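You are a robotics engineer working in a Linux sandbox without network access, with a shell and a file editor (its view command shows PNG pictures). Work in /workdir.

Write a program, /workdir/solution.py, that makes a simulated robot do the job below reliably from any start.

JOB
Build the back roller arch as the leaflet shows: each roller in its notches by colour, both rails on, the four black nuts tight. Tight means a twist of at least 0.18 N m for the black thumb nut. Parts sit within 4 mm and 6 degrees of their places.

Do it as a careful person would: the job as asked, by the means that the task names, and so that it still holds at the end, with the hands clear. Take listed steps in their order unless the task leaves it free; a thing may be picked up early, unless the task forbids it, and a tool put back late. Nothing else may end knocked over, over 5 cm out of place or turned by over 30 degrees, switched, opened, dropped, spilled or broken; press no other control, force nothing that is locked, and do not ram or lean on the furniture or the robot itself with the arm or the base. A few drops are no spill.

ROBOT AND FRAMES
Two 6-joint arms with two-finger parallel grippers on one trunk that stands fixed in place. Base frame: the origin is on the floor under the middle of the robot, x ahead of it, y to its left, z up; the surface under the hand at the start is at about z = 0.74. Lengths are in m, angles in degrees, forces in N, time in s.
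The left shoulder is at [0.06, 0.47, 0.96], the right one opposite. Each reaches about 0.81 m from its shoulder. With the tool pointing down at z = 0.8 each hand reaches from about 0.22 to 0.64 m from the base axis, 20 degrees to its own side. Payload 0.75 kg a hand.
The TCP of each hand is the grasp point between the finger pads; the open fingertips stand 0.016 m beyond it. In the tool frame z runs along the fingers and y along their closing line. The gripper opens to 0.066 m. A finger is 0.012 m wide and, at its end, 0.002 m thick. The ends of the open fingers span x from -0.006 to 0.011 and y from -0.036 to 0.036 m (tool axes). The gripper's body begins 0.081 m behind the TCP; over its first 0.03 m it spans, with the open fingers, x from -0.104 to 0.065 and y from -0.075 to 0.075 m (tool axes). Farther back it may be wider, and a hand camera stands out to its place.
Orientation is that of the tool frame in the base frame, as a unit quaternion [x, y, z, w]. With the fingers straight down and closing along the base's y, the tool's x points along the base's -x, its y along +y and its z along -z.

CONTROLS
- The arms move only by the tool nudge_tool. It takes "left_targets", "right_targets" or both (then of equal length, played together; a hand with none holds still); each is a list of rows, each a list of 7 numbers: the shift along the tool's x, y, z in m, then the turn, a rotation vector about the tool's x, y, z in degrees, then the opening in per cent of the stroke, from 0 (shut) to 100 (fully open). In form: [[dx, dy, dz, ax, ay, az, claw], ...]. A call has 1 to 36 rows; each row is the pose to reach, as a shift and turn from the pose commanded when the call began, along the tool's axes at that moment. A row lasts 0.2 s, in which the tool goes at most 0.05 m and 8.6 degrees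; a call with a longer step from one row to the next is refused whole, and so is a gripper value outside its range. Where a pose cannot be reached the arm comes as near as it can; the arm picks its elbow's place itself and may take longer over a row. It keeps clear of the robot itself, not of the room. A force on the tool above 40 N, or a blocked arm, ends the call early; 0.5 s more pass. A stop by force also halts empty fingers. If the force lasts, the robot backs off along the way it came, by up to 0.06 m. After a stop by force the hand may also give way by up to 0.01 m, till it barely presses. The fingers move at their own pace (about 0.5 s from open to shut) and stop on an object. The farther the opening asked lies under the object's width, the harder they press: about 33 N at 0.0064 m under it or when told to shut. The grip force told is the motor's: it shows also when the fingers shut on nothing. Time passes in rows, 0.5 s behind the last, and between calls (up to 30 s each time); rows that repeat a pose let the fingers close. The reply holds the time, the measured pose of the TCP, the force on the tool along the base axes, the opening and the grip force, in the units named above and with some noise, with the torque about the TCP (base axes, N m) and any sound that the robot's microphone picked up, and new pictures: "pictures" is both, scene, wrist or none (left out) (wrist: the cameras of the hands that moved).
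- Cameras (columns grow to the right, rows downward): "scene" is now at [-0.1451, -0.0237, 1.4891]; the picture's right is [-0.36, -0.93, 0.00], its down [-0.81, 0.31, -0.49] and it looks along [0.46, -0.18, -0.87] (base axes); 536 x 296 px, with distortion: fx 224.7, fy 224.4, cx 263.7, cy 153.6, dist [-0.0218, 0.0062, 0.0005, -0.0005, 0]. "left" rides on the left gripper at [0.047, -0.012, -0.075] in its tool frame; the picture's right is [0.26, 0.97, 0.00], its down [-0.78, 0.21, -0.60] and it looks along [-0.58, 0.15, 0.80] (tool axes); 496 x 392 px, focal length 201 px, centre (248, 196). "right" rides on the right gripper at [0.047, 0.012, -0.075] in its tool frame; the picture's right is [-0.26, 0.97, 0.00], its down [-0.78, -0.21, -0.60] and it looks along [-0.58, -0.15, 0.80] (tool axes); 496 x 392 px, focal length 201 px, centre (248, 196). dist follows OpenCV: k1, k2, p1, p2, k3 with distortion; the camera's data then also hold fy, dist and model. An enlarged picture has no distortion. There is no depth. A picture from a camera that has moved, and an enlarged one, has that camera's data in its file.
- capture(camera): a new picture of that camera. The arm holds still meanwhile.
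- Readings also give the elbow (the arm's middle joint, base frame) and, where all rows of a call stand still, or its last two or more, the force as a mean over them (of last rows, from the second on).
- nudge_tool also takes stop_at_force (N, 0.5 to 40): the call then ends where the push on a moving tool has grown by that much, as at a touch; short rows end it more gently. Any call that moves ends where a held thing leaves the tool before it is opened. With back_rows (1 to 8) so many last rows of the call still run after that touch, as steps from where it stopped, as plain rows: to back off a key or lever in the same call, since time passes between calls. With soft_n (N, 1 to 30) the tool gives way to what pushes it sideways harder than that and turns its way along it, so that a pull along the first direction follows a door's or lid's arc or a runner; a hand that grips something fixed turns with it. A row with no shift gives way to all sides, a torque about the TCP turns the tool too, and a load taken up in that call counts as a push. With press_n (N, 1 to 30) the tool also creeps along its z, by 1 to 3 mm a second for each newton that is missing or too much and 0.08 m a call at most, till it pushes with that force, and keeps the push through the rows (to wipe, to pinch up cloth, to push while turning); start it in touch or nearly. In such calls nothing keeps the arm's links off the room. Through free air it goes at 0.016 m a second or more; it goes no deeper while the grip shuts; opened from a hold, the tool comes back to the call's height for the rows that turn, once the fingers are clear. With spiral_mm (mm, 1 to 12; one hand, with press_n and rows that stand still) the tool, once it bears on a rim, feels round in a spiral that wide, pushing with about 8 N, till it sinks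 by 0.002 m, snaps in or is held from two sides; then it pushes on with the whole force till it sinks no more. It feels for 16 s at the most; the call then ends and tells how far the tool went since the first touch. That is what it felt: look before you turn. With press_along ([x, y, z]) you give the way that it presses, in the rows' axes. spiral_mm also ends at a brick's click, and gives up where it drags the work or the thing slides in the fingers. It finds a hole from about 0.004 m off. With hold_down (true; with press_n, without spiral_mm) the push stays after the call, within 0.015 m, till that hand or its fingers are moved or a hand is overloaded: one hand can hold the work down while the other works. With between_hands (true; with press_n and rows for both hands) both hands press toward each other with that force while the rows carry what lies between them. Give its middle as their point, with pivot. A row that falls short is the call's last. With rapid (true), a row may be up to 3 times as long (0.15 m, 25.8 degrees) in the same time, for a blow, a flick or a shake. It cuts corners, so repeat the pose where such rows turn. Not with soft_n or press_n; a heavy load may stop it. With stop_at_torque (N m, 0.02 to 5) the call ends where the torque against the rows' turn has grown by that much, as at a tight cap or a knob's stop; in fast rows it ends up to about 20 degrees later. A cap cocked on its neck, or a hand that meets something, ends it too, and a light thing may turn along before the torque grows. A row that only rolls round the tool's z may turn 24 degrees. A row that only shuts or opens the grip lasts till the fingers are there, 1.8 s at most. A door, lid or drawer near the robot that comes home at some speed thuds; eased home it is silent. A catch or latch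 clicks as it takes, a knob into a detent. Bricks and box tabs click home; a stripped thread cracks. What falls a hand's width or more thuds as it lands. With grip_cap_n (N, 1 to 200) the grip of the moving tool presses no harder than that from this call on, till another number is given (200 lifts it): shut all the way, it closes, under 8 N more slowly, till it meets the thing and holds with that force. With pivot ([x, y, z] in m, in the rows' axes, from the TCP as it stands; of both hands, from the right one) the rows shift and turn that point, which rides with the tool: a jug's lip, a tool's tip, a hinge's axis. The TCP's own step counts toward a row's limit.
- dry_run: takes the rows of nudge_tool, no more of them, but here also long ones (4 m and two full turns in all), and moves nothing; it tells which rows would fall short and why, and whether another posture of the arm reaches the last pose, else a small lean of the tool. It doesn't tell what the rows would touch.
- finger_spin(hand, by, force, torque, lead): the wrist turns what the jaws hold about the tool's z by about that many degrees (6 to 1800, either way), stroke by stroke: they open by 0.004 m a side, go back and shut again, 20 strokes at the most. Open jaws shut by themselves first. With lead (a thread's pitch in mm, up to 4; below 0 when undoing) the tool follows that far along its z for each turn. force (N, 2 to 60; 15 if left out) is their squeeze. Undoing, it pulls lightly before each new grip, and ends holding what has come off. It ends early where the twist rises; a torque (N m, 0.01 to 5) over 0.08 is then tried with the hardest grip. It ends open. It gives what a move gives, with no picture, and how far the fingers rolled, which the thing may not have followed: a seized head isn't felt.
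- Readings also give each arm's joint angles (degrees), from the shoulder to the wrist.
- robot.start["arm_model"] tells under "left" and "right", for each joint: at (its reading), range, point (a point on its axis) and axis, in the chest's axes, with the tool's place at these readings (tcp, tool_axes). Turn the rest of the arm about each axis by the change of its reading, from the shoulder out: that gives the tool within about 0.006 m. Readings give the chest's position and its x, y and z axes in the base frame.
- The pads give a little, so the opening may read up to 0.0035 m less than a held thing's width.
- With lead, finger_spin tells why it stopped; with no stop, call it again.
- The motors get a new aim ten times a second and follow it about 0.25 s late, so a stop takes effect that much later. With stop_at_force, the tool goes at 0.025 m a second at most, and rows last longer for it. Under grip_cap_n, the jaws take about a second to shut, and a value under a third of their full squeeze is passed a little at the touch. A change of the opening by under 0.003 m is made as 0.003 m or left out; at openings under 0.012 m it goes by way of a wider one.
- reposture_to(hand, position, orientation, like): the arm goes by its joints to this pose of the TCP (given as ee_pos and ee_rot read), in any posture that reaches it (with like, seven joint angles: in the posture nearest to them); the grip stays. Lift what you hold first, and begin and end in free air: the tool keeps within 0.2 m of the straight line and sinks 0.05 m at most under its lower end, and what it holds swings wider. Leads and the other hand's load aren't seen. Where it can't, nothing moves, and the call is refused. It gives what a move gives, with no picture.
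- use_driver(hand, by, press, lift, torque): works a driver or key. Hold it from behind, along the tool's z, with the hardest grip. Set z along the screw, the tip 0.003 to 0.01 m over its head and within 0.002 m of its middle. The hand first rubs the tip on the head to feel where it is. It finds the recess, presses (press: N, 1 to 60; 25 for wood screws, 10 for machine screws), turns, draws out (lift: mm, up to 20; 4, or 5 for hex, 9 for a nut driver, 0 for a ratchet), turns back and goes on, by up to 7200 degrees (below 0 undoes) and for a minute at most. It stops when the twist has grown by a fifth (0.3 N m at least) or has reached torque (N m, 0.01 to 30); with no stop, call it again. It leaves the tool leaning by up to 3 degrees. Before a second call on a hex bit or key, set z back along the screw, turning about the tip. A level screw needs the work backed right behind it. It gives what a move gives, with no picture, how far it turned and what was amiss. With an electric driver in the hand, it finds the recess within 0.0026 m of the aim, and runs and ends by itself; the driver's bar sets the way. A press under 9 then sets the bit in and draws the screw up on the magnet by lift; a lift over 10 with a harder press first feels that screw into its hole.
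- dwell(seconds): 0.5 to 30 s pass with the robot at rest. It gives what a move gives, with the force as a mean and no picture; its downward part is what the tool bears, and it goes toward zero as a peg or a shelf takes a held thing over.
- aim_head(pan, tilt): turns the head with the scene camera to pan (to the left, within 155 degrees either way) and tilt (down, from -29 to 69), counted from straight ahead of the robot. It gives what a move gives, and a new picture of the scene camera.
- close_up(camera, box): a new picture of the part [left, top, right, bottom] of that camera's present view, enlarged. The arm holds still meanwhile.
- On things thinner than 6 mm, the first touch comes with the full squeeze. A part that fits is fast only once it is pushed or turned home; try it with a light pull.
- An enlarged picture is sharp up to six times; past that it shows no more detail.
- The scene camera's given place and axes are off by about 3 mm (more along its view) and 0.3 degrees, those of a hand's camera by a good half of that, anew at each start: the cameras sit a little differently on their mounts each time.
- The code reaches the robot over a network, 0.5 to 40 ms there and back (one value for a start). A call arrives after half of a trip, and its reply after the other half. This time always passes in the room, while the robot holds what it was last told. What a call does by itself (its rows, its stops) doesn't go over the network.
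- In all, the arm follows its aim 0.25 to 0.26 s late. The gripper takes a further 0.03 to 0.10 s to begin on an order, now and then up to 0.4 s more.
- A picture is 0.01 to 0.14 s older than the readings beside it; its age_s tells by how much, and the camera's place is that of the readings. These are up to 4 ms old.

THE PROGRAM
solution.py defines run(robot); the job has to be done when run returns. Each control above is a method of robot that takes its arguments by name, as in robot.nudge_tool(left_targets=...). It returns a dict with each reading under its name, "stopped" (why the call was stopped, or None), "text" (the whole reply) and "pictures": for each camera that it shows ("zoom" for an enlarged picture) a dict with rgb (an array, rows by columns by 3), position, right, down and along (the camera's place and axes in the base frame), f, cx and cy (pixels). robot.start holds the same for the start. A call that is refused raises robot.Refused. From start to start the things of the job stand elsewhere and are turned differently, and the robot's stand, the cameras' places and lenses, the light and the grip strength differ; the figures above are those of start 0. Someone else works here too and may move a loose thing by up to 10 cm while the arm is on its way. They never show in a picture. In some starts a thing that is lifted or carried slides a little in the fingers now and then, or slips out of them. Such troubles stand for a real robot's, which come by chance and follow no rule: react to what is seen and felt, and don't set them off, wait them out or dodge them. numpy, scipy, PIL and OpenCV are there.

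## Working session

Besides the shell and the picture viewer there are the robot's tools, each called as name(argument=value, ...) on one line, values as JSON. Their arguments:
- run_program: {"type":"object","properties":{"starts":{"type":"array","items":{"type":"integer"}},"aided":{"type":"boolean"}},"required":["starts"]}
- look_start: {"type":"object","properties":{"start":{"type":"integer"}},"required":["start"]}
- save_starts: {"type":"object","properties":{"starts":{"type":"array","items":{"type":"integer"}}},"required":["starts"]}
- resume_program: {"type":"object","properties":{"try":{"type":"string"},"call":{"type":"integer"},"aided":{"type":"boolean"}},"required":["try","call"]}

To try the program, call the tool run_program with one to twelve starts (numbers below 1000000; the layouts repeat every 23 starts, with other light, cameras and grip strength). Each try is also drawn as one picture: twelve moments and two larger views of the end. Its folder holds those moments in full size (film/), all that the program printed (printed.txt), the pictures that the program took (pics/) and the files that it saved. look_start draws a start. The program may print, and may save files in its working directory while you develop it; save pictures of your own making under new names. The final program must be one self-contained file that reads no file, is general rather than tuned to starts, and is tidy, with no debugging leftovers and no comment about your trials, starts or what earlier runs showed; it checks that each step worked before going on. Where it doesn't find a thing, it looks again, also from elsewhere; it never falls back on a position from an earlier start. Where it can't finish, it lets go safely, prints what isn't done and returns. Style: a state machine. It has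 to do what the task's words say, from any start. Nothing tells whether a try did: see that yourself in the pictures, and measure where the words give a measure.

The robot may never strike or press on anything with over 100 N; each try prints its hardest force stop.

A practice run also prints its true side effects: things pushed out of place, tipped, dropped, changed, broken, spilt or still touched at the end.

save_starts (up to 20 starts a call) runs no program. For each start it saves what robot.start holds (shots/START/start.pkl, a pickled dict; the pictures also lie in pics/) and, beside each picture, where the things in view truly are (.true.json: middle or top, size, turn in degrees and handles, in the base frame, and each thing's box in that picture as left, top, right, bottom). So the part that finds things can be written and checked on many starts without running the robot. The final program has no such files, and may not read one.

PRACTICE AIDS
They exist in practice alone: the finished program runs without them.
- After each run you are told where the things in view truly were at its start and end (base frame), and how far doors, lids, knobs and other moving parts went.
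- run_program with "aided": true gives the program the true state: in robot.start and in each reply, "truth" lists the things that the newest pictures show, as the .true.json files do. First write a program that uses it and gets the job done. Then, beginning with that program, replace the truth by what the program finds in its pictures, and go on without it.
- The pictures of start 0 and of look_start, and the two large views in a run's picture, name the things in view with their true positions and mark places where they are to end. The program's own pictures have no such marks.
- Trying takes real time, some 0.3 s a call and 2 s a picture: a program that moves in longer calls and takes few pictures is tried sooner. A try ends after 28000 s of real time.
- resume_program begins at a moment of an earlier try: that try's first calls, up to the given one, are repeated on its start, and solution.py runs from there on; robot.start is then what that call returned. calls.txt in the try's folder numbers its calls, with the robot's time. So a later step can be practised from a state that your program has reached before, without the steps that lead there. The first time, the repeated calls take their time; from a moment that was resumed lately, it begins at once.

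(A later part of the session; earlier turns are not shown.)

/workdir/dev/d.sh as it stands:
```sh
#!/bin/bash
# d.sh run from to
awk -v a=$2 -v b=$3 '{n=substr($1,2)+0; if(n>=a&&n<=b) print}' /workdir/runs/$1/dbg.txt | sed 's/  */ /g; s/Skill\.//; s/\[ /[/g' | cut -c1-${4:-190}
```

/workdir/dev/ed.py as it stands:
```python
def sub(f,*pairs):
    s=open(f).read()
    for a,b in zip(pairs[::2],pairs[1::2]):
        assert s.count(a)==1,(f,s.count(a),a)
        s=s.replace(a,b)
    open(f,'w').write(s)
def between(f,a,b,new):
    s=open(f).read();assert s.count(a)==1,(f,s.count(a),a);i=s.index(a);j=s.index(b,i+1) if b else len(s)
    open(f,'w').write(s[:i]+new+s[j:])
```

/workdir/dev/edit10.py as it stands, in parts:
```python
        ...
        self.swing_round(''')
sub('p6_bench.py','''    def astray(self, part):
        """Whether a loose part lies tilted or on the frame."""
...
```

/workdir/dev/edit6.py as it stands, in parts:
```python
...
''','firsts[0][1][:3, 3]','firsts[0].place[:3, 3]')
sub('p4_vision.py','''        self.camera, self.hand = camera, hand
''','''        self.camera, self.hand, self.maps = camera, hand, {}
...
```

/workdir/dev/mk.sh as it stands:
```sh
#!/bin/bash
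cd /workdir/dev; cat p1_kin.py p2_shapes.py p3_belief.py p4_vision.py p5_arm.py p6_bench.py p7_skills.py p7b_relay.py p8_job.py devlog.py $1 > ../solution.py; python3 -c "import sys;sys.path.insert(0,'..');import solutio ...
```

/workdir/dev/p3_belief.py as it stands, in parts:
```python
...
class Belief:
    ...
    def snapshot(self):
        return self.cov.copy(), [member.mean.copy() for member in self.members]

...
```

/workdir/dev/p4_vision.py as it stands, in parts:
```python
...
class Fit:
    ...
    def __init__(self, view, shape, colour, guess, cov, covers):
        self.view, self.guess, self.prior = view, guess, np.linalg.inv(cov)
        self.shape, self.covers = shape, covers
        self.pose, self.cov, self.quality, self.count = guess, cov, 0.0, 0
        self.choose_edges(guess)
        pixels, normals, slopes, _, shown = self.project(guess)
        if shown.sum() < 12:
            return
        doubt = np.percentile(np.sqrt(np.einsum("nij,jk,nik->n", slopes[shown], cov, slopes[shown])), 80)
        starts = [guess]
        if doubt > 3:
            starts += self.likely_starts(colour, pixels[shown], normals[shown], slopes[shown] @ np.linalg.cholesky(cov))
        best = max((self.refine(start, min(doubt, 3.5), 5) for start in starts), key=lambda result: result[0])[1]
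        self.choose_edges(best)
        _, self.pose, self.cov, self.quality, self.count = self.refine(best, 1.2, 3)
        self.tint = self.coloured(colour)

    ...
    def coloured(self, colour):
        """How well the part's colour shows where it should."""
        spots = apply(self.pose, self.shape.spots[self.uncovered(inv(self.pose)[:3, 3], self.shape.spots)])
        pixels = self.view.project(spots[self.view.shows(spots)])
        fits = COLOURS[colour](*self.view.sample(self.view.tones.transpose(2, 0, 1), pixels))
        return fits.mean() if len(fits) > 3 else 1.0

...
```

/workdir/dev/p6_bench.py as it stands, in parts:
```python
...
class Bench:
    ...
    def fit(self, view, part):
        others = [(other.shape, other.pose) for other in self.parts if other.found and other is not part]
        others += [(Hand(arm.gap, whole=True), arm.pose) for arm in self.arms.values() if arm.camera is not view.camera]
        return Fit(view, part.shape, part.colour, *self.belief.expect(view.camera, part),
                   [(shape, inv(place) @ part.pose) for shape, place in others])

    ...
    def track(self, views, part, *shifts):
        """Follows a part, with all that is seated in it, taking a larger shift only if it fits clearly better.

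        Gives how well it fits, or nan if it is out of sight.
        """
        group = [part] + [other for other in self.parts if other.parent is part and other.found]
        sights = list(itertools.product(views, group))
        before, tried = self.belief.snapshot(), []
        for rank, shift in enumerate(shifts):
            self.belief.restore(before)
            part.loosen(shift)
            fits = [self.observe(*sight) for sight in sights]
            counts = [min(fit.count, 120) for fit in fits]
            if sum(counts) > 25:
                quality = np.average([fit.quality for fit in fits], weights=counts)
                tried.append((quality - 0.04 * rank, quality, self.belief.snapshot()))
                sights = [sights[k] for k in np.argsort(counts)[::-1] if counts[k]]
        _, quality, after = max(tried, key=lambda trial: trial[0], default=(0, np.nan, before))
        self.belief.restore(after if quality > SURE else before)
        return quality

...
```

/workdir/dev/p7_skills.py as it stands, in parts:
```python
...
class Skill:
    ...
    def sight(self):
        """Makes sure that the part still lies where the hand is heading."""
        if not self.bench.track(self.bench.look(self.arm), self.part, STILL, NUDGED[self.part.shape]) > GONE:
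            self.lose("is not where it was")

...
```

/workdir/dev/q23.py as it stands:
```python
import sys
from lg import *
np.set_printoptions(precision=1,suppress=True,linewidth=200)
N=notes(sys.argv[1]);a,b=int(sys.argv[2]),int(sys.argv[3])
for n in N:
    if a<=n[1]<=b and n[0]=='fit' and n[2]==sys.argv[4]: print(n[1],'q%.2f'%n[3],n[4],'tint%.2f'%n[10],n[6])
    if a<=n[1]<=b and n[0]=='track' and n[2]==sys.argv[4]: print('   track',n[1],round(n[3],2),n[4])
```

View /workdir/v/a.png

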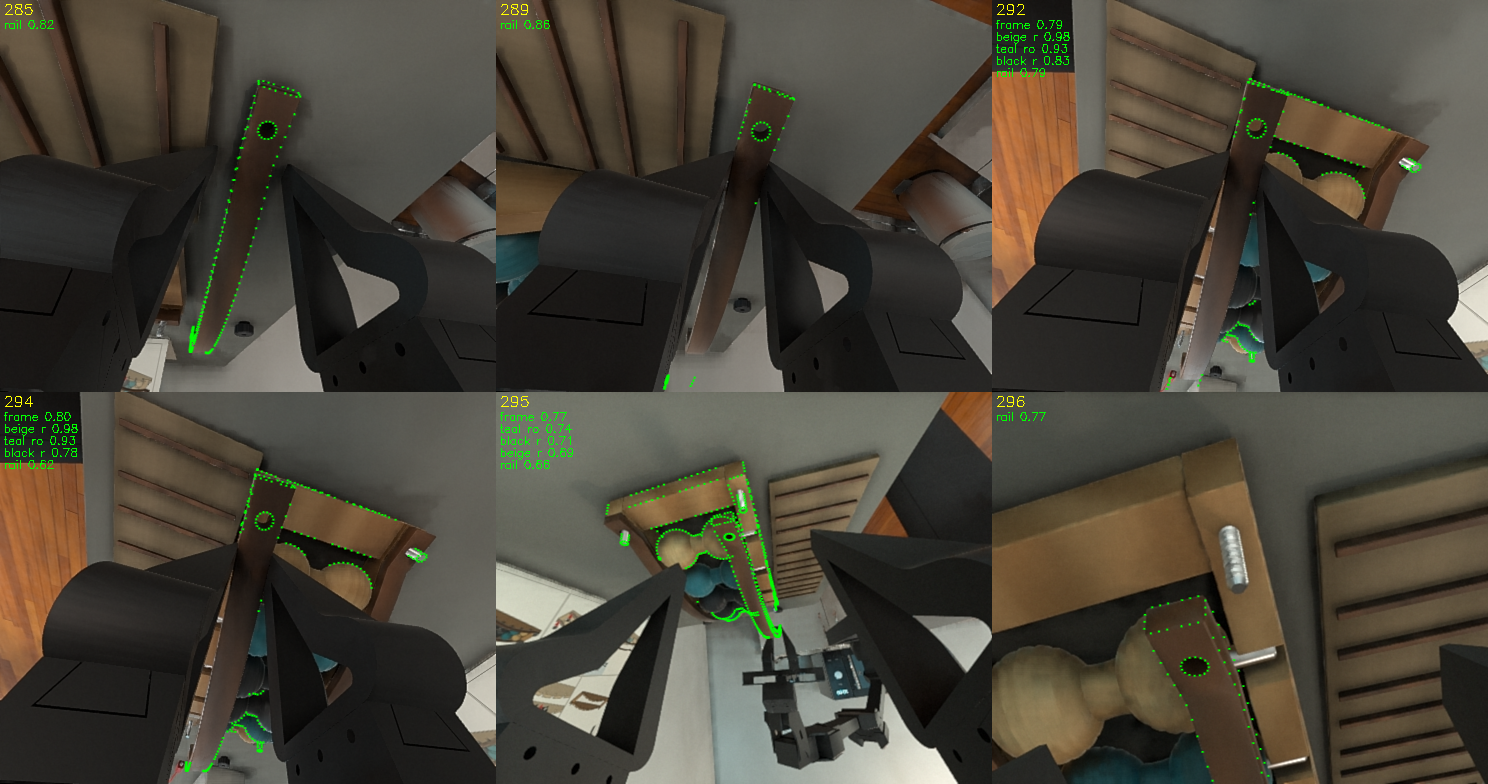

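```bash
cd /workdir/dev; OMP_NUM_THREADS=1 python3 q24.py 0.3 roller 3; OMP_NUM_THREADS=1 python3 q24.py 0.3 nut 2; sed -n 1,240p p2_shapes.py
```

```text
035_start1201 94 1 0 1 [[0.71, 0.75, 0.78], [0.79, 0.8, 0.79]] [ 0.  -0.2  0.2 -0.1 -0.  -0.1]
035_start1605 118 1 1 0 [[0.87, 0.91, 0.92], [1.0, 0.99, 0.99]] [0.1 0.5 0.5 0.5 0.2 0.1]
035_start1908 65 1 1 0 [[0.73, 0.77, 0.76], [0.82, 0.81, 0.81]] [ 0.1  0.4 -0.5  0.6  0.2  0.1]
035_start2312 64 1 2 1 [[0.68, 0.72, 0.76], [0.85, 0.86, 0.85]] [ 0.1  0.5 -0.9  0.9  0.2  0. ]
038_start123457 94 1 1 0 [[0.78, 0.83, 0.83], [0.62, 0.55, 0.58]] [-0.   0.8  0.2  1.6 -0.1  0. ]
038_start480017 64 1 0 1 [[0.79, 0.82, 0.82], [0.71, 0.74, 0.74]] [ 0.   0.2 -0.2 -0.   0.1  0. ]
038_start671234 65 1 0 1 [[0.79, 0.81, 0.81], [0.54, 0.66, 0.66]] [ 0.   0.1  0.1 -0.   0.   0. ]
038_start999331 155 1 1 0 [[0.77, 0.81, 0.81], [0.53, 0.53, 0.53]] [ 0.2  0.1 -0.3  0.7  0.3  0.2]
627
1 595 q [0.68 0.71 0.78 0.82 0.86] tint [0.38 0.48 0.64 0.84 0.96]
035_start1504 527 1 0 1 [[0.76, 0.79, 0.79], [0.91, 0.97, 0.97]] [-0.1 -0.  -0.1 -0.   0.  -0. ]
035_start1706 647 1 0 1 [[0.71, 0.74, 0.75], [0.97, 1.0, 1.0]] [ 0.1 -0.2 -0.3 -0.1 -0.  -0. ]
038_start671234 786 1 1 0 [[0.69, 0.75, 0.77], [0.99, 0.93, 0.93]] [ 0.  -0.5 -0.2 -2.8 -0.7  0. ]
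740
1 708 q [0.63 0.67 0.75 0.79 0.81] tint [0.87 0.9  0.97 0.99 1.  ]
# ---------------------------------------------------------------- shapes of the parts (drawn in mm)

def line(a, b, count):
    """Points along an edge, each followed by its tangent."""
    a, b = np.array(a, float), np.array(b, float)
    share = ((np.arange(count) + 0.5) / count * 0.8 + 0.1)[:, None]
    return np.hstack([a + share * (b - a), np.tile(unit(b - a), (count, 1))])


def ring(centre, axis, radius, count):
    first = unit(np.cross(axis, (0.6, 0.64, 0.48)))
    second = np.cross(unit(axis), first)
    angle = np.arange(count)[:, None] * 2 * np.pi / count
    return np.hstack([centre + radius * (np.cos(angle) * first + np.sin(angle) * second),
                      np.cos(angle) * second - np.sin(angle) * first])


def flanks(a, b, radius, eye, count):
    """The outline of a rod as seen from the eye."""
    a, b = np.array(a, float), np.array(b, float)
    along = unit(b - a)
    out = eye - a - along * ((eye - a) @ along)
    near = min(radius / (np.linalg.norm(out) + 1e-9), 0.99)
    sides = [radius * (near * unit(out) + k * np.sqrt(1 - near ** 2) * np.cross(along, unit(out))) for k in (1, -1)]
    return np.vstack([line(a + side, b + side, count) for side in sides])


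def horizon(centre, radius, eye, count):
    """The outline of a ball as seen from the eye."""
    out = eye - centre
    near = min(radius / np.linalg.norm(out), 0.99)
    return ring(centre + radius * near * unit(out), out, radius * np.sqrt(1 - near ** 2), count)


def fourfold(edges):
    return np.vstack([np.vstack(edges) * [u, v, 1, u, v, 1] for u in (1, -1) for v in (1, -1)])


def solid(points):
    """The convex body round these points, in m."""
    return ConvexHull(np.array(points, float) * MM)


def box(xs, ys, zs):
    return solid(list(itertools.product(xs, ys, zs)))


def rod(a, b, radius):
    return solid(np.vstack([ring(end, np.subtract(b, a), radius, 10)[:, :3] for end in (a, b)]))


def arc(u):
    """How far the arch stands above its flat ends."""
    rise, half = 41.5, 148.4
    radius = (half ** 2 + rise ** 2) / (2 * rise)
    return np.maximum(0, rise - radius + np.sqrt(radius ** 2 - np.square(u)))


def arc_edge(start, end, v, base, count):
    edge = line((start, v, 0), (end, v, 0), count)
    edge[:, 2] = base + arc(edge[:, 0])
    edge[:, 5] = arc(edge[:, 0] + 0.5) - arc(edge[:, 0] - 0.5)
    return edge


class Shape:
    """Edges to fit, convex solids that hide things, and spots that show the part's colour."""
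    REST_Z, WEIGHT, AXIS = TABLE_Z, 0.0, 0
    TUMBLES = [(0, 0, 0, 0)]  # ways to lie after a fall: roll, pitch and their deviations, in degrees

    def __init__(self, solids, spots=()):
        faces = [np.unique(np.round(body.equations, 6), axis=0) for body in solids]
        self.faces, self.firsts = np.vstack(faces), np.cumsum([0] + [len(some) for some in faces[:-1]])
        self.hulls = [body.points[body.vertices] for body in solids]
        self.corners, self.spots = np.vstack(self.hulls), np.array(spots) * MM

    def skin(self):
        """Points of the coloured solids, each with a direction in which it stands out farthest."""
        hulls = [hull for hull in self.hulls if np.ptp(hull, axis=0).min() > 8 * MM]
        ways = unit(RANDOM.normal(size=(len(hulls), 200, 3)))
        points = np.vstack([hull[(some @ hull.T).argmax(1)] for hull, some in zip(hulls, ways)])
        ways = ways.reshape(-1, 3)
        free = np.flatnonzero(self.depths(points + 5 * MM * ways) < -3 * MM)
        some = RANDOM.permutation(free)[:160]
        return points[some], ways[some]

    def hides(self, eye, points, grown):
        """Which of the points (own axes) lie behind or within the solids, grown by so much."""
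        at_eye = self.faces @ np.r_[eye, 1] - grown
        change = (points - eye) @ self.faces[:, :3].T
        crossing = -at_eye / np.where(np.abs(change) < 1e-12, 1e-12, change)
        enters = np.maximum.reduceat(np.where(change < -1e-12, crossing, 0), self.firsts, axis=1)
        leaves = np.minimum.reduceat(np.where(change < -1e-12, 1, crossing), self.firsts, axis=1)
        return (np.maximum(enters, 0) < np.minimum(leaves, 1)).any(1)

    def depths(self, points):
        """How deep the points (own axes) lie within the solids; below zero outside, down to -0.02."""
        near = ((points > self.corners.min(0) - 0.02) & (points < self.corners.max(0) + 0.02)).all(1)
        out = np.full(len(points), -0.02)
        heights = points[near] @ self.faces[:, :3].T + self.faces[:, 3]
        out[near] = np.maximum(-np.maximum.reduceat(heights, self.firsts, axis=1).min(1), -0.02)
        return out

    def differs(self, a, b):
        """Whether two poses are told apart, given that the part looks the same after a half turn about its z."""
        alike = np.abs(np.diag(inv(a) @ b))[self.AXIS] > 0.9 and a[:3, 2] @ b[:3, 2] > 0.7
        return apart(a, b) > 0.015 or not alike


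class Frame(Shape):
    """x runs along the arch, y across it; the origin is on the table."""
    LENGTH, OUTER, INNER, FOOT, FLAT, BAR, BAR_TOP = 180.0, 64.0, 48.2, 2.8, 20.2, 150.0, 17.0
    NOTCHES, NOTCH_HALF = ((24.0, 49.7), (72.0, 41.1), (120.0, 23.7)), 4.8
    STUD, STUD_RADIUS, STUD_TOP = (165.1, 56.0), 2.9, 41.1

    def __init__(self):
        half, sides = self.NOTCH_HALF, (self.INNER, self.OUTER)
        cuts = [u + k * half for u, _ in self.NOTCHES for k in (-1, 1)]
        teeth = list(zip([0] + cuts[1::2], cuts[::2] + [148.4])) + [(148.4, self.LENGTH)]
        edges = [arc_edge(a, b, v, self.FLAT, int((b - a) / 6) + 1) for v in sides for a, b in teeth]
        for (u, floor), k in itertools.product(self.NOTCHES, (-half, half)):
            lip = self.FLAT + arc(u + k)
            edges += [line((u + k, v, floor), (u + k, v, lip - 1), 2) for v in sides]
            edges += [line((u + k, self.INNER, lip), (u + k, self.OUTER, lip), 3)]
        edges += [line((u - half, v, floor), (u + half, v, floor), 2) for u, floor in self.NOTCHES for v in sides]
        end = self.LENGTH
        edges += [line((0, self.OUTER, self.FOOT), (end, self.OUTER, self.FOOT), 16),
                  line((0, self.INNER, self.FOOT), (self.BAR, self.INNER, self.FOOT), 12),
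                  line((end, self.INNER, self.FLAT), (end, self.OUTER, self.FLAT), 4),
                  line((end, self.OUTER, self.FOOT), (end, self.OUTER, self.FLAT), 4)]
        edges += [line((u, 0, z), (u, self.INNER, z), 7) for u in (self.BAR, end) for z in (self.FOOT, self.BAR_TOP)]
        edges += [ring((*self.STUD, self.STUD_TOP), (0, 0, 1), self.STUD_RADIUS, 10)]
        self.fixed = fourfold(edges)
        self.studs = [(u * self.STUD[0], v * self.STUD[1]) for u in (1, -1) for v in (1, -1)]
        solids = [rod((*stud, self.FLAT), (*stud, self.STUD_TOP - 0.5), 2.3) for stud in self.studs]
        for k in (1, -1):
            solids += [box((k * self.BAR, k * end), (-self.INNER, self.INNER), (self.FOOT, self.BAR_TOP))]
            for wall in np.outer((1, -1), sides):
                solids += [solid([(k * u, v, z) for u in (a - 1e-3, (a + b) / 2, b) for v in wall
                                  for z in (self.FOOT, self.FLAT + arc(u))]) for a, b in teeth]
                solids += [box((k * (u - half), k * (u + half)), wall, (self.FOOT, floor))
                           for u, floor in self.NOTCHES]
        stations = (-170, -140, -96, -48, 0, 48, 96, 140, 170)
        spots = [(u, v, z) for u in stations for v in (-56, 56) for z in (9, 15 + arc(u))]
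        spots += [(u, v, 10) for u in (-165, 165) for v in (-30, 0, 30)]
        super().__init__(solids, spots)

    def edges(self, eye):
        return np.vstack([self.fixed] + [flanks((*stud, self.FLAT), (*stud, self.STUD_TOP - 1), self.STUD_RADIUS, eye, 6)
                                         for stud in self.studs])


class Roller(Shape):
    """y runs along the axle; the origin is in the waist."""
    BALL, BALL_AT, WAIST, AXLE, END = 21.8, 26.0, 10.0, 3.9, 62.0
    REST_Z, WEIGHT, AXIS = TABLE_Z + 0.026, 0.4, 1
    TUMBLES = [(0, 0, 5, 0), (0, 0, 35, 0)]

    def __init__(self):
        slices = np.linspace(-1.25, 1.25, 6)
        ball = np.vstack([ring((0, self.BALL * np.sin(a), 0), (0, 1, 0), self.BALL * np.cos(a), 12)[:, :3]
                          for a in slices])
        solids = [solid(ball + (0, k * self.BALL_AT, 0)) for k in (1, -1)]
        solids += [rod((0, -10, 0), (0, 10, 0), self.WAIST), rod((0, -61, 0), (0, 61, 0), 3.3)]
        spots = [(x, y, 0) for x in (-12, 0, 12) for y in (-36, -26, -16, 16, 26, 36)] + [(0, 0, 3)] * 4
        super().__init__(solids, spots)

    def edges(self, eye):
        edges = [flanks((0, -6, 0), (0, 6, 0), self.WAIST, eye, 4)]
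        for k in (1, -1):
            edges += [horizon(np.array([0, k * self.BALL_AT, 0]), self.BALL, eye, 40),
                      flanks((0, k * 47, 0), (0, k * (self.END - 1), 0), self.AXLE, eye, 6),
                      ring((0, k * self.END, 0), (0, 1, 0), 0.85 * self.AXLE, 8)]
        return np.vstack(edges)


class Rail(Shape):
    """x runs along the rail; the origin is in the plane of the flat ends' undersides."""
    LENGTH, HALF, THICK, HOLE, HOLE_RADIUS = 180.0, 8.0, 8.6, 165.1, 3.7
    WEIGHT = 0.3
    TUMBLES = [(0, 0, 0, 0), (90, 0, 0, 0), (0, 0, 8, 6), (90, 0, 45, 6)]

    def __init__(self):
        end, half = self.LENGTH, self.HALF
        edges = [arc_edge(-18, end + 18, half, z, 36) for z in (0, self.THICK)]
        edges += [line((end, 0, z), (end, half, z), 3) for z in (0, self.THICK)]
        edges += [line((end, half, 0), (end, half, self.THICK), 3)]
        holes = [ring((k * self.HOLE, 0, z), (0, 0, 1), self.HOLE_RADIUS, 16) for k in (1, -1) for z in (0, self.THICK)]
        self.fixed = np.vstack([fourfold(edges)] + holes)
        joints = np.r_[-end, np.linspace(-148.4, 148.4, 13), end]
        solids = [solid([(u, v, arc(u) + z) for u in ends for v in (-half, half) for z in (0.3, self.THICK)])
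                  for ends in zip(joints, joints[1:])]
        super().__init__(solids, [(u, v, 5 + arc(u)) for u in np.linspace(-172, 172, 19) for v in (-3, 3)])

    def edges(self, eye):
        return self.fixed


class Nut(Shape):
    """A knob on a boss; the origin is in the middle of the underside."""
    RADIUS, TOP, KNOB, BOSS, BORE = 12.5, 14.0, 5.0, 8.0, 3.1
    AXIS, TUMBLES = 2, [(0, 0, 0, 0), (180, 0, 0, 0), (90, 0, 5, 0), (90, 0, 60, 0)]

    def __init__(self):
        solids = [rod((0, 0, self.KNOB), (0, 0, self.TOP), self.RADIUS), rod((0, 0, 0), (0, 0, self.KNOB), self.BOSS)]
        super().__init__(solids, np.vstack([ring((0, 0, 9), (0, 0, 1), radius, 8)[:, :3] for radius in (4, 10)]))

    def edges(self, eye):
        rings = [(self.TOP, self.RADIUS, 36), (self.KNOB, self.RADIUS, 36), (self.TOP, self.BORE, 20)]
        sides = [flanks((0, 0, self.KNOB), (0, 0, self.TOP), self.RADIUS, eye, 5)]
        if unit(eye)[2] < 0.35:
            rings += [(0, self.BOSS, 24), (self.KNOB, self.BOSS, 24), (0, self.BORE, 20)]
            sides += [flanks((0, 0, 0), (0, 0, self.KNOB), self.BOSS, eye, 3)]
        return np.vstack([ring((0, 0, z), (0, 0, 1), radius, count) for z, radius, count in rings] + sides)


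class Hand(Shape):
    """The fingers at some opening, in the tool's axes; with the gripper's body and wrist for other cameras."""

    def __init__(self, gap, whole=False):
        tip = np.array([(x, y + gap / MM / 2, 17) for x in (-2, 5, 12) for y in (0, 3)])
        root = np.array([(x, y + gap / MM / 2, -62) for x in (-11, 10, 30) for y in (0, 36)])
        sides = np.array([(1, 1, 1), (1, -1, 1)])
        self.probes = np.vstack([np.vstack(np.linspace(tip, root, 20)) * side for side in sides]) * MM
        solids = [solid(np.vstack([tip, root]) * side) for side in sides]
        if whole:
            solids += [box((-105, 75), (-78, 78), (-150, -60)), box((-60, 60), (-60, 60), (-260, -150))]
        super().__init__(solids)


def grid(*axes):
    return np.array(list(itertools.product(*axes)))


FRAME, ROLLER, RAIL, NUT = Frame(), Roller(), Rail(), Nut()
fingers = functools.lru_cache(Hand)
GRIPPER_BODY = np.vstack([grid(np.linspace(-104, 65, 12), np.linspace(-75, 75, 11), [-81]),
                          grid((-104, 77), (-75, -25, 25, 75), (-111, -150)),
                          grid([63], (-33, 0, 33), [-62]), grid([77], (-33, 0, 33), [-81])]) * MM
```

```bash
cd /workdir/dev; mkdir -p old/v38; cp p*.py old/v38/; python3 - <<'EOF'
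from ed import *
sub('p4_vision.py',
'self.pose, self.cov, self.quality, self.count = guess, cov, 0.0, 0',
'self.pose, self.cov, self.quality, self.tint, self.count = guess, cov, 0.0, 0.0, 0',
'''        """How well the part's colour shows where it should."""''',
'''        """How well the part's colour shows where it should; middling if little of it is in sight."""''',
'        return fits.mean() if len(fits) > 3 else 1.0',
'        return (fits.sum() + 0.7 * 5) / (len(fits) + 5)')
sub('p6_bench.py',
'''                quality = np.average([fit.quality for fit in fits], weights=counts)
                tried.append((quality - 0.04 * rank, quality, self.belief.snapshot()))''',
'''                quality, tint = np.average([(fit.quality, fit.tint) for fit in fits], axis=0, weights=counts)
                tried.append((quality + 0.3 * tint - 0.04 * rank, quality, self.belief.snapshot()))''')
EOF
grep -n "tint" p*.py; python3 res.py 038_start77003 275; sed -n 1,220p p5_arm.py
```

```text
p4_vision.py:63:        tint = np.abs(tones[:, 1] - 0.12)
p4_vision.py:64:        grey = tones[tint <= max(0.12, np.percentile(tint, 30))]
p4_vision.py:112:        self.pose, self.cov, self.quality, self.tint, self.count = guess, cov, 0.0, 0.0, 0
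p4_vision.py:124:        self.tint = self.coloured(colour)
p6_bench.py:165:                quality, tint = np.average([(fit.quality, fit.tint) for fit in fits], axis=0, weights=counts)
p6_bench.py:166:                tried.append((quality + 0.3 * tint - 0.04 * rank, quality, self.belief.snapshot()))
prof.py:6:    if part.shape is NUT: sys.stdout.write(f"{[(round(x.quality,2),x.count,round(float(x.tint),2),((view.camera.pose@x.pose)[:2,3]*1000).round().tolist()) for x in r]}\n")
job states [8, 24, 38, 52, 75, 96, 115, 142, 164, 208, 224, 275, 415, 429, 492, 669, 812, 940, 1131] -> resume at call 275
# ---------------------------------------------------------------- arms

OPEN = 0.066
PINCH = pose((0.003, 0, 0.011), (0, 0.8 * DEG, 0))  # amid the pads near their tips, in line with the wrist
CLEAR_Z = TABLE_Z + 0.135
PLAY = 0.05
STIFFNESS = np.array([1.0, 1.0, 1.0, 0.4, 0.4, 0.3]) / DEG
IN_PLANE = np.array([False, True, True, False, True, False])  # the joints that move the tool in the arm's own plane


def friction(side, q):
    """How far each aim must lead its joint to bear the weight, and how much more to move it either way."""
    lever = levers(side, q)
    load = np.array([0, lever[1] @ (0.55, 1.8, 0.35), lever[2] @ (0, 0.7, 0.7), 2.5 * lever[3, 2], lever[4, 2], 0])
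    return -load * DEG, np.array([0.14, 0.19 + 0.54 * abs(load[1]), 0.38, 0.12, 0.15, 0.11]) * DEG


def eased(steps):
    """Shares of a way, with shorter steps at both ends."""
    count = int(np.ceil(steps)) + (2 if steps > 2 else 0) or 1
    sizes = np.minimum(np.minimum(np.arange(1, count + 1), np.arange(count, 0, -1)), 3)
    return np.cumsum(sizes) / sizes.sum()


def tool_pose(position, heading, pitch=0.0, roll=0.0):
    """Pinches a point from above with the camera toward the heading; pitch and roll swing the tips ahead and left."""
    return pose(position, rot((0, 0, heading)) @ rot((roll, 0, 0)) @ rot((0, -pitch, 0)) @ DOWN) @ inv(PINCH)


class Arm:
    """One arm. Its pose is the true one, as far as the cameras have shown how it differs from the readings."""

    def __init__(self, bench, side):
        self.bench, self.belief, self.side = bench, bench.belief, side
        start, belief = bench.robot.start, bench.belief
        self.base = Body(belief, spread(1.5, 0.1), pose(shoulder(side)))
        self.mean = np.zeros(15)  # six joint offsets, six shares of play, three flexes under weight
        self.slot = belief.add(self, np.diag(np.r_[0.8, 0.8, 1, 3, 2, 3, [PLAY] * 6, [0.7] * 3] * DEG) ** 2)
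        self.q = read_joints(side, start)
        self.read(start)
        mount = inv(forward(side, self.q)) @ camera_pose(start["pictures"][side])
        self.camera = Body(belief, spread(2, 0.25), mount, self)
        self.aim, self.aim_known = forward(side, self.q), False
        self.claw = OPEN
        self.drag = np.zeros(6)  # by how much the joints have been falling short in small moves

    # where it is

    def read(self, reply):
        q = read_joints(self.side, reply)
        kept = np.exp(-np.abs(q - self.q).sum() / (25 * DEG))
        self.mean[6:12] *= kept
        play = slice(self.slot.start + 6, self.slot.start + 12)
        self.belief.fade(play, kept, np.eye(6) * (PLAY * DEG) ** 2 * (1 - kept ** 2))
        self.q, self.gap, self.torque = q, reply[self.side + "_finger_gap"], np.array(reply[self.side + "_torque"])

    def error_slopes(self, q):
        return np.hstack([np.eye(6), np.eye(6), np.diag(levers(self.side, q)[:, 2])[:, [1, 2, 4]]])

    def misplacement(self):
        return self.base.pose @ pose(-shoulder(self.side))

    def pose_at(self, q):
        return self.misplacement() @ forward(self.side, q + self.error_slopes(q) @ self.mean)

    @property
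    def pose(self):
        return self.pose_at(self.q)

    def state(self):
        by_error = self.error_slopes(self.q)
        _, axes, places = chain(self.side, self.q + by_error @ self.mean)
        slopes = self.base.state()[1]
        slopes[:, self.slot] = np.vstack([np.cross(places, axes).T, axes.T]) @ by_error
        return self.pose, slopes

    def correct(self, step):
        self.mean += step

    def joints_for(self, tool):
        """The readings at which the tool truly has this pose."""
        true = inverse(self.side, inv(self.misplacement()) @ tool)
        q = true - self.error_slopes(true) @ self.mean
        return true - self.error_slopes(q) @ self.mean

    def strain(self, *tools):
        """How near the worst of these poses is to the end of the arm's reach: 0 if well within, inf if beyond."""
        joints = np.array([self.joints_for(tool) for tool in tools])
        room = np.minimum(joints - JOINT_LOW, JOINT_HIGH - joints).min(0) / DEG
        return np.square(np.maximum(0, 1 - room / (5, 5, 24, 12, 12, 12))).sum() if room.min() > 0 else np.inf

    def bearing(self, point):
        """The heading from the shoulder to a point."""
        x, y, _ = point - shoulder(self.side)
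        return np.arctan2(y, x)

    def heading(self, tool):
        """Where the hand's camera points round the upright, counted so that the wrist's limits are not passed."""
        bearing = self.bearing(tool[:3, 3])
        return bearing + wrap(yaw_of(tool @ pose(turn=DOWN)) - bearing)

    def reach(self, tool):
        q = np.clip(self.joints_for(tool), JOINT_LOW - JOINT_SLACK, JOINT_HIGH + JOINT_SLACK)
        if apart(self.pose_at(q), tool) > 0.02:
            raise Trouble("a pose is out of reach")
        return q

    # how it is driven

    def aim_for(self, q, way=0, press=0.0):
        """The aim that brings the joints to q, moving them the given ways, and presses down with the given force."""
        sag, band = friction(self.side, q)
        load = sum(part.shape.WEIGHT for part in self.bench.parts if part.parent is self)
        lead = levers(self.side, q)[:, 2] * (press - load) / STIFFNESS
        return forward(self.side, q + sag + band * way + lead)

    def fix_aim(self):
        """Commands the present pose outright, since rows count from a command that isn't told."""
        aim = self.aim_for(self.q)
        try:
            self.bench.call("reposture_to", hand=self.side, position=aim[:3, 3].tolist(),
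                            orientation=Rotation.from_matrix(aim[:3, :3]).as_quat().tolist(),
                            like=np.insert(self.q / DEG, 2, 0).tolist())
            self.aim, self.aim_known = aim, True
        except self.bench.robot.Refused as refusal:
            say('REFUSED', refusal)

    def send(self, aims, **options):
        """Plays these aims, putting in more rows where a step is too long."""
        if not self.aim_known:
            self.fix_aim()
        filled = [self.aim]
        for aim in aims:
            last = filled[-1]
            step = twist(inv(last) @ aim)
            count = int(max(np.linalg.norm(step[:3]) / 0.045, np.linalg.norm(step[3:]) / (8.3 * DEG))) + 1
            filled += [blend(last, aim, (k + 1) / count) for k in range(count)]
        for first in range(1, len(filled), 36):
            back, self.aim = inv(self.aim), filled[first:first + 36][-1]
            rows = [[*np.round(twist(back @ aim) / [1, 1, 1, DEG, DEG, DEG], 7).tolist(), 100 * self.claw / OPEN]
                    for aim in filled[first:first + 36]]
            reply = self.bench.call("nudge_tool", pictures="none", **{self.side + "_targets": rows}, **options)
            if reply["stopped"] or "out of reach" in reply["text"]:
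                self.aim, self.aim_known = forward(self.side, self.q), False
                raise Stopped(reply["stopped"] or "a pose is out of reach")

    def follow(self, path, press=0.0, **options):
        """Takes the joints along a path, lets them come to rest and eases off."""
        ways = np.clip(np.diff([self.q] + list(path), axis=0) * len(path) / (0.04 * DEG), -1, 1)
        aims = [self.aim_for(q, way) for q, way in zip(path, ways)]
        self.send(aims + [self.aim_for(path[-1], way, press) for way in (ways[-1], ways[-1], 0)], **options)

    def straight(self, start, end, step):
        """Joint readings along a straight way of the tool."""
        way = twist(inv(start) @ end)
        length = max(np.linalg.norm(way[:3]), 0.25 * np.linalg.norm(way[3:]))
        return [self.reach(blend(start, end, share)) for share in eased(length / step)]

    def swing(self, start, end, step=0.035):
        """A straight way in the joints, in which the tool goes about one step a row."""
        turn = np.abs(end - start)
        length = max(apart(forward(self.side, end), forward(self.side, start)), 0.55 * turn[:3].max(), 0.2 * turn.sum())
        return [start + (end - start) * share for share in eased(length / step)]

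    def go(self, target, step=0.01, **how):
        self.follow(self.straight(self.pose, target, step), **how)

    def go_by(self, stops, step):
        legs = [leg for leg in zip([self.pose] + stops, stops) if np.abs(leg[0] - leg[1]).max() > 0.002]
        self.follow([q for leg in legs for q in self.straight(*leg, step)] or [self.q])

    def above(self, tool, z=CLEAR_Z):
        """The pose over this one at that height or more, drawn in if the arm is too short."""
        high = raised(tool, max(0, z - tool[2, 3]))
        inward = unit((shoulder(self.side) - high[:3, 3]) * (1, 1, 0))
        for drawn_in in np.arange(0, 0.08, 0.005):
            if self.strain(shifted(high, drawn_in * inward)) < 0.6:
                return shifted(high, drawn_in * inward)
        return high

    def travel(self, target, step=0.035):
        """Goes up, across and down to the target."""
        out, over = self.above(self.pose), self.above(target)
        path = self.straight(self.pose, out, 0.02) if apart(self.pose, out) > 0.002 else [self.q]
        path += self.swing(path[-1], self.reach(over), step)
        self.follow(path + (self.straight(over, target, 0.02) if apart(over, target) > 0.002 else []))

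    def settle(self, target, within, tries=4):
        """Corrects till the tool is within so many m of the target sideways (three times that in height)."""
        goal = self.reach(target)
        tool, axes, places = chain(self.side, goal)
        slopes = np.cross(axes, (tool @ PINCH)[:3, 3] - places) * (1, 1, 0.33)
        for _ in range(tries):
            miss = goal - self.q
            if np.linalg.norm(miss @ slopes) < within:
                break
            off = [np.linalg.norm(miss * group @ slopes) > 0.5 * within for group in (IN_PLANE, ~IN_PLANE)]
            ways = np.sign(miss) * np.where(IN_PLANE, *off)
            ends = np.where(ways, goal, self.q)
            self.send([self.aim_for(ends + max(k, 0) * ways * self.drag, k * ways) for k in (-1, -1, 1, 1, 1, 0)])
            self.drag = np.clip(self.drag + 0.3 * ways * (goal - self.q), -0.05 * DEG, 0.25 * DEG)
        else:
            self.aim_known = np.linalg.norm((goal - self.q) @ slopes) < 3 * MM

    def set_claw(self, opening, rows=2, **options):
        self.claw = float(np.clip(opening, 0, OPEN))
        if not self.aim_known:
            self.fix_aim()
        self.send([self.aim] * rows, **options)

    def back_off(self):
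        """Opens the fingers if they are shut, and draws them back."""
        if self.claw == 0:
            self.set_claw(self.gap + 0.012)
        self.go(backed(self.pose, 0.02))
```

resume_program(try="038_start77003", call=275)

```text
start 77003: the program ran to its end; ended at 2166 s after 709 calls; force stops 0; side effects: none; picture: runs/039_start77003/film.png
truly, at the start (base frame, m): roller frame middle [0.557, -0.127, 0.771], turned -100.0 degrees; beige roller middle [0.372, -0.068, 0.768], turned -90.0 degrees; teal roller middle [0.37, -0.236, 0.768], turned -90.0 degrees; black roller middle [0.373, 0.044, 0.768], turned -90.0 degrees; black roller middle [0.371, -0.18, 0.768], turned -90.0 degrees; teal roller middle [0.372, -0.012, 0.768], turned -90.0 degrees; beige roller middle [0.371, -0.124, 0.768], turned -90.0 degrees; curved keeper rail middle [0.505, 0.1, 0.765], turned 0.0 degrees; curved keeper rail middle [0.499, -0.356, 0.765], turned -2.0 degrees; black thumb nut middle [0.404, 0.158, 0.747], turned 133.0 degrees; black thumb nut middle [0.613, 0.158, 0.747], turned -73.0 degrees; black thumb nut middle [0.438, -0.416, 0.747], turned 51.0 degrees; ribbed roller rest middle [0.371, -0.096, 0.745], turned -90.0 degrees
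truly, at the end (base frame, m): roller frame middle [0.468, -0.107, 0.771], turned -87.0 degrees; beige roller middle [0.464, 0.013, 0.767], turned -87.0 degrees; teal roller middle [0.473, -0.179, 0.784], turned -87.0 degrees; black roller middle [0.469, -0.083, 0.793], turned -87.0 degrees; black roller middle [0.469, -0.131, 0.793], turned -88.0 degrees; teal roller middle [0.465, -0.035, 0.784], turned -87.0 degrees; beige roller middle [0.476, -0.227, 0.767], turned -88.0 degrees; curved keeper rail middle [0.412, -0.11, 0.785], turned -87.0 degrees; curved keeper rail middle [0.525, -0.104, 0.785], turned 93.0 degrees; black thumb nut middle [0.405, 0.055, 0.776], turned 160.0 degrees; black thumb nut middle [0.517, 0.06, 0.776], turned -53.0 degrees; black thumb nut middle [0.42, -0.274, 0.776], turned 100.0 degrees; black thumb nut middle [0.532, -0.269, 0.776], turned 136.0 degrees; blue plug middle [0.335, -0.518, 0.747], turned -90.0 degrees; yellow plug middle [0.37, -0.518, 0.747], turned -90.0 degrees; green plug middle [0.405, -0.518, 0.747], turned -90.0 degrees
[709] The arch is built.
[709] t 2165.1 cpu 55
```

```bash
cd /workdir/dev; ./mk.sh; ./d.sh 039_start77003 0 70 170; python3 q23.py 039_start77003 10 45 rail | cut -c1-110 | head -70
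```

```text
[0 t0] plan near rail left cost 10.67 grip 0 lean 6 6 
[5 t491] sight rail [0.8 0.84]
[7 t494] sight rail [nan 0.77]
[11 t500] pick rail left 15.20 [504.56 99.46 740.01]
[13 t503] follow_held [nan 0.91] in hand [0.42 0.04 0. ] d [-0.1 0.7 2.4 -0. 0.7 -0.3] miss [355. -252.8 14.2 52.6 76.2 9.2]
[16 t512] follow_held [0.82 0.82] in hand [0.74 0.02 -0.11] d [0. 0. 0.2 -0.1 0. -0. ] miss [1.4 0.4 47. 1.3 -0.8 54.1]
[20 t520] follow_held [0.79 0.73] in hand [0.67 0.07 0.22] d [0.1 -0.5 -2.3 0.1 -0.8 0.2] miss [0.8 -1.2 44.8 0.7 -1.5 55.5]
[23 t523] follow_held [0.82 0.75] in hand [0.92 -0.04 -0.8 ] d [0.3 0.3 0.8 -0.7 -0.1 -0.1] miss [-0.3 1.1 31.5 -0.4 -0.8 36.5]
[27 t526] follow_held [0.81 0.73] in hand [1.01 -0.01 -0.55] d [0.1 -0.5 -0.4 0.3 -0.1 0.2] miss [-0.5 -1.4 25.8 -0.6 -1.2 32.5]
[31 t528] follow_held [0.81 0.73] in hand [1.04 -0.01 -0.4 ] d [-0. 0.1 -0.1 0.1 -0. -0. ] miss [0. -1.3 23.9 -0. -0.7 30.6]
[35 t530] follow_held [0.81 0.69] in hand [1.05 -0.01 -0.3 ] d [-0.1 0.2 0. -0. 0. -0.1] miss [0.4 0.6 24.4 0.3 -0.6 30.5]
[38 t532] follow_held [0.81 0.71] in hand [1.06 -0. -0.23] d [-0. -0.2 -0.2 0. -0.1 0.1] miss [-0.6 -0.7 14.2 -0.9 -1.2 28.1]
[41 t535] follow_held [0.82 0.74] in hand [1.06 -0.03 -0.33] d [-0. 0.4 0.1 -0.2 -0. -0.1] miss [0.7 0.4 8.5 0.3 -0. 24.5]
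[44 t538] follow_held [0.81 0.74] in hand [1.14 -0.02 -0.93] d [0.1 -0.3 0.3 -1.1 -0.2 0.1] miss [0.7 -0. 4.5 0.6 -1. 11.9]
[47 t541] follow_held [0.8 0.66] in hand [1.16 -0.02 -0.8 ] d [-0. 0.1 0.2 -0.2 0.1 -0. ] miss [-0.1 0.3 6.6 -0.2 -0.5 6.1]
[52 t548] SEATED near rail [0.8 0.76] [-0.1 -0.4 -0. 0.1 0. 0. ]
[58 t563] Bench.look_from_head missing []
[58 t563] plan near left nut left cost 1.42 grip 0 lean 1 1 120
[60 t572] sight nut [0.87 0.81]
[62 t575] sight nut [0.76 0.77]
[67 t583] pick nut left 25.00 [402.01 156.88 739.61]
[69 t585] follow_held [0.47 0.8 ] in hand [0.21 0.16 11.23] d [-0.2 -0.1 -1.7 -2. -4.4 -0. ] miss [105.5 8.6 -1. ]
[70 t585] follow_held [0.8 0.68] in hand [0.62 0.18 10.84] d [0.4 -0.2 0.4 -0.4 -0.5 -0. ] miss [105.8 8.9 -0.6]
10 q0.70 13 tint0.70 [-0.5  0.2  0.  -0.   0.  -0. ]
10 q0.72 13 tint0.70 [-0.5  2.1 -0.3 -0.  -0.  -0.4]
10 q0.80 230 tint0.72 [ 0.5 -0.   0.3  0.   0.  -0.1]
10 q0.80 230 tint0.72 [ 0.8  0.1  0.6  0.1  0.1 -0.1]
   track 10 0.8 [ 0.3 -0.1  0.1  0.   0.  -0.1]
13 q0.91 49 tint0.83 [-0.1  0.7  2.4 -0.   0.7 -0.3]
13 q0.90 49 tint0.83 [-0.1  0.7  2.6 -0.   0.8 -0.3]
13 q0.90 49 tint0.83 [-0.1  0.7  2.9 -0.1  0.9 -0.3]
   track 13 0.91 [-0.1  0.7  2.4 -0.   0.7 -0.3]
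16 q0.84 45 tint0.86 [-0.8 -1.   0.3  0.1 -0.  -0.2]
16 q0.84 45 tint0.86 [-0.8 -1.1  0.3  0.1 -0.  -0.2]
16 q0.82 49 tint0.82 [ 0.   0.   0.2 -0.1  0.  -0. ]
16 q0.83 49 tint0.82 [ 0.1  0.2  3.8 -0.3  1.1 -0.1]
16 q0.76 66 tint0.82 [ 0.6  0.6 14.2 -4.2  4.4 -0.2]
   track 16 0.82 [ 0.   0.   0.2 -0.1  0.  -0. ]
18 q0.86 48 tint0.86 [-0.8 -0.9  0.3  0.2 -0.  -0.2]
19 q0.77 110 tint0.66 [-0.  -0.1  0.5  0.3 -0.   0. ]
19 q0.78 103 tint0.69 [-0.7 -0.8  1.   0.4 -0.1 -0. ]
18 q0.83 49 tint0.86 [-0.5 -0.9  0.4 -0.2 -0.  -0.3]
18 q0.81 49 tint0.83 [ 0.   0.2  0.2 -0.   0.1 -0.1]
19 q0.66 211 tint0.96 [ 0.  -0.6 -2.4  0.1 -0.8  0.2]
20 q0.79 65 tint0.86 [ 0.1 -0.  -0.1  0.  -0.  -0. ]
19 q0.64 211 tint0.93 [ 1.2 -0.5 -1.5 -0.  -1.3  0.2]
20 q0.80 65 tint0.86 [ 0.6  0.  -0.2  0.1 -0.1 -0. ]
18 q0.80 49 tint0.83 [-1.5  0.  -0.3 -0.1  0.5 -0. ]
19 q0.67 172 tint0.81 [-20.7   0.9   6.1  -2.    2.6  -0.4]
20 q0.55 62 tint0.86 [ 2.2  0.  -0.3  0.1 -0.6  0.1]
18 q0.25 33 tint0.78 [ 0.1 -0.   0.4 -0.  -0.2 -0. ]
   track 20 0.73 [ 0.1 -0.5 -2.3  0.1 -0.8  0.2]
22 q0.87 44 tint0.86 [-0.8 -1.1  0.4  0.2 -0.  -0.2]
23 q0.82 110 tint0.65 [ 0.   0.   0.3  0.3 -0.   0. ]
23 q0.81 103 tint0.70 [-0.5 -1.   0.4  0.6 -0.1 -0.1]
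22 q0.86 41 tint0.86 [-0.4 -0.2  0.3 -0.2  0.  -0.2]
22 q0.79 49 tint0.83 [ 0.1 -0.   0.   0.  -0.   0. ]
23 q0.64 213 tint0.95 [-0.   0.4  0.2  0.   0.  -0.1]
23 q0.75 212 tint0.83 [-5.   0.4  4.6 -1.   0.2 -0.1]
22 q0.76 49 tint0.83 [ 5.3  0.  -3.8  0.3 -0.3  0.1]
23 q0.77 211 tint0.80 [-9.1  0.5  6.3 -1.4  0.8 -0.1]
22 q0.27 42 tint0.78 [-1.3 -0.1  0.3 -0.2  0.3 -0. ]
   track 23 0.75 [ 0.3  0.3  0.8 -0.7 -0.1 -0.1]
25 q0.83 43 tint0.86 [-0.8 -1.1  0.3  0.1 -0.  -0.2]
26 q0.80 113 tint0.66 [ 0.   0.1  0.1  0.1 -0.  -0. ]
26 q0.78 103 tint0.71 [-0.5 -0.9  0.3  0.5 -0.  -0.1]
25 q0.85 41 tint0.86 [-0.4  0.1  0.1 -0.   0.  -0. ]
25 q0.79 49 tint0.83 [ 0.  -0.   0.1  0.1  0.1  0. ]
26 q0.65 214 tint0.95 [ 0.  -0.4 -0.2  0.2 -0.1  0.1]
27 q0.81 77 tint0.88 [ 0.1 -0.1 -0.2  0.1 -0.1  0. ]
26 q0.66 214 tint0.90 [-0.6 -0.4  0.8  0.3 -0.2  0.2]
27 q0.82 77 tint0.88 [ 1.5 -0.  -0.7  0.2 -0.3  0. ]
25 q0.78 49 tint0.83 [-0.7  0.  -0.4  0.   0.4 -0. ]
26 q0.74 198 tint0.85 [-22.1   0.7   9.8  -1.5   3.4  -0.3]
27 q0.61 74 tint0.88 [ 2.4 -0.1 -0.6  0.  -0.6  0.1]
25 q0.26 34 tint0.78 [ 1.2 -0.1 -0.6  0.  -0.1 -0. ]
   track 27 0.73 [ 0.1 -0.5 -0.4  0.3 -0.1  0.2]
29 q0.85 43 tint0.86 [-0.7 -1.2  0.3  0.1 -0.  -0.2]
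30 q0.82 112 tint0.65 [-0.   0.1 -0.   0.1 -0.  -0. ]
30 q0.81 103 tint0.71 [-0.6 -0.9  0.2  0.4 -0.   0. ]
29 q0.86 40 tint0.86 [-0.1 -0.5  0.2 -0.3 -0.  -0.2]
29 q0.76 49 tint0.83 [-0.  -0.   0.1  0.   0.1 -0. ]
30 q0.66 214 tint0.94 [-0.   0.1 -0.   0.  -0.  -0. ]
31 q0.81 80 tint0.88 [ 0.   0.1 -0.1  0.1 -0.1 -0. ]
30 q0.66 214 tint0.88 [-0.8  0.2  1.1 -0.  -0.1 -0. ]
31 q0.81 80 tint0.88 [ 1.4  0.  -0.7  0.3 -0.3 -0. ]
29 q0.76 49 tint0.83 [-0.5  0.  -0.4  0.1  0.3 -0. ]
30 q0.70 211 tint0.85 [-17.5   1.4   8.2  -1.3   2.8  -0.5]
31 q0.67 77 tint0.88 [ 2.  -0.2 -0.6 -0.2 -0.5  0.1]
29 q0.28 41 tint0.79 [ 0.5 -0.1 -0.2 -0.1 -0.1 -0. ]
   track 31 0.73 [-0.   0.1 -0.1  0.1 -0.  -0. ]
33 q0.85 43 tint0.86 [-0.7 -1.3  0.4  0.1 -0.  -0.2]
34 q0.81 114 tint0.66 [ 0.   0.2 -0.  -0.  -0.  -0.1]
```

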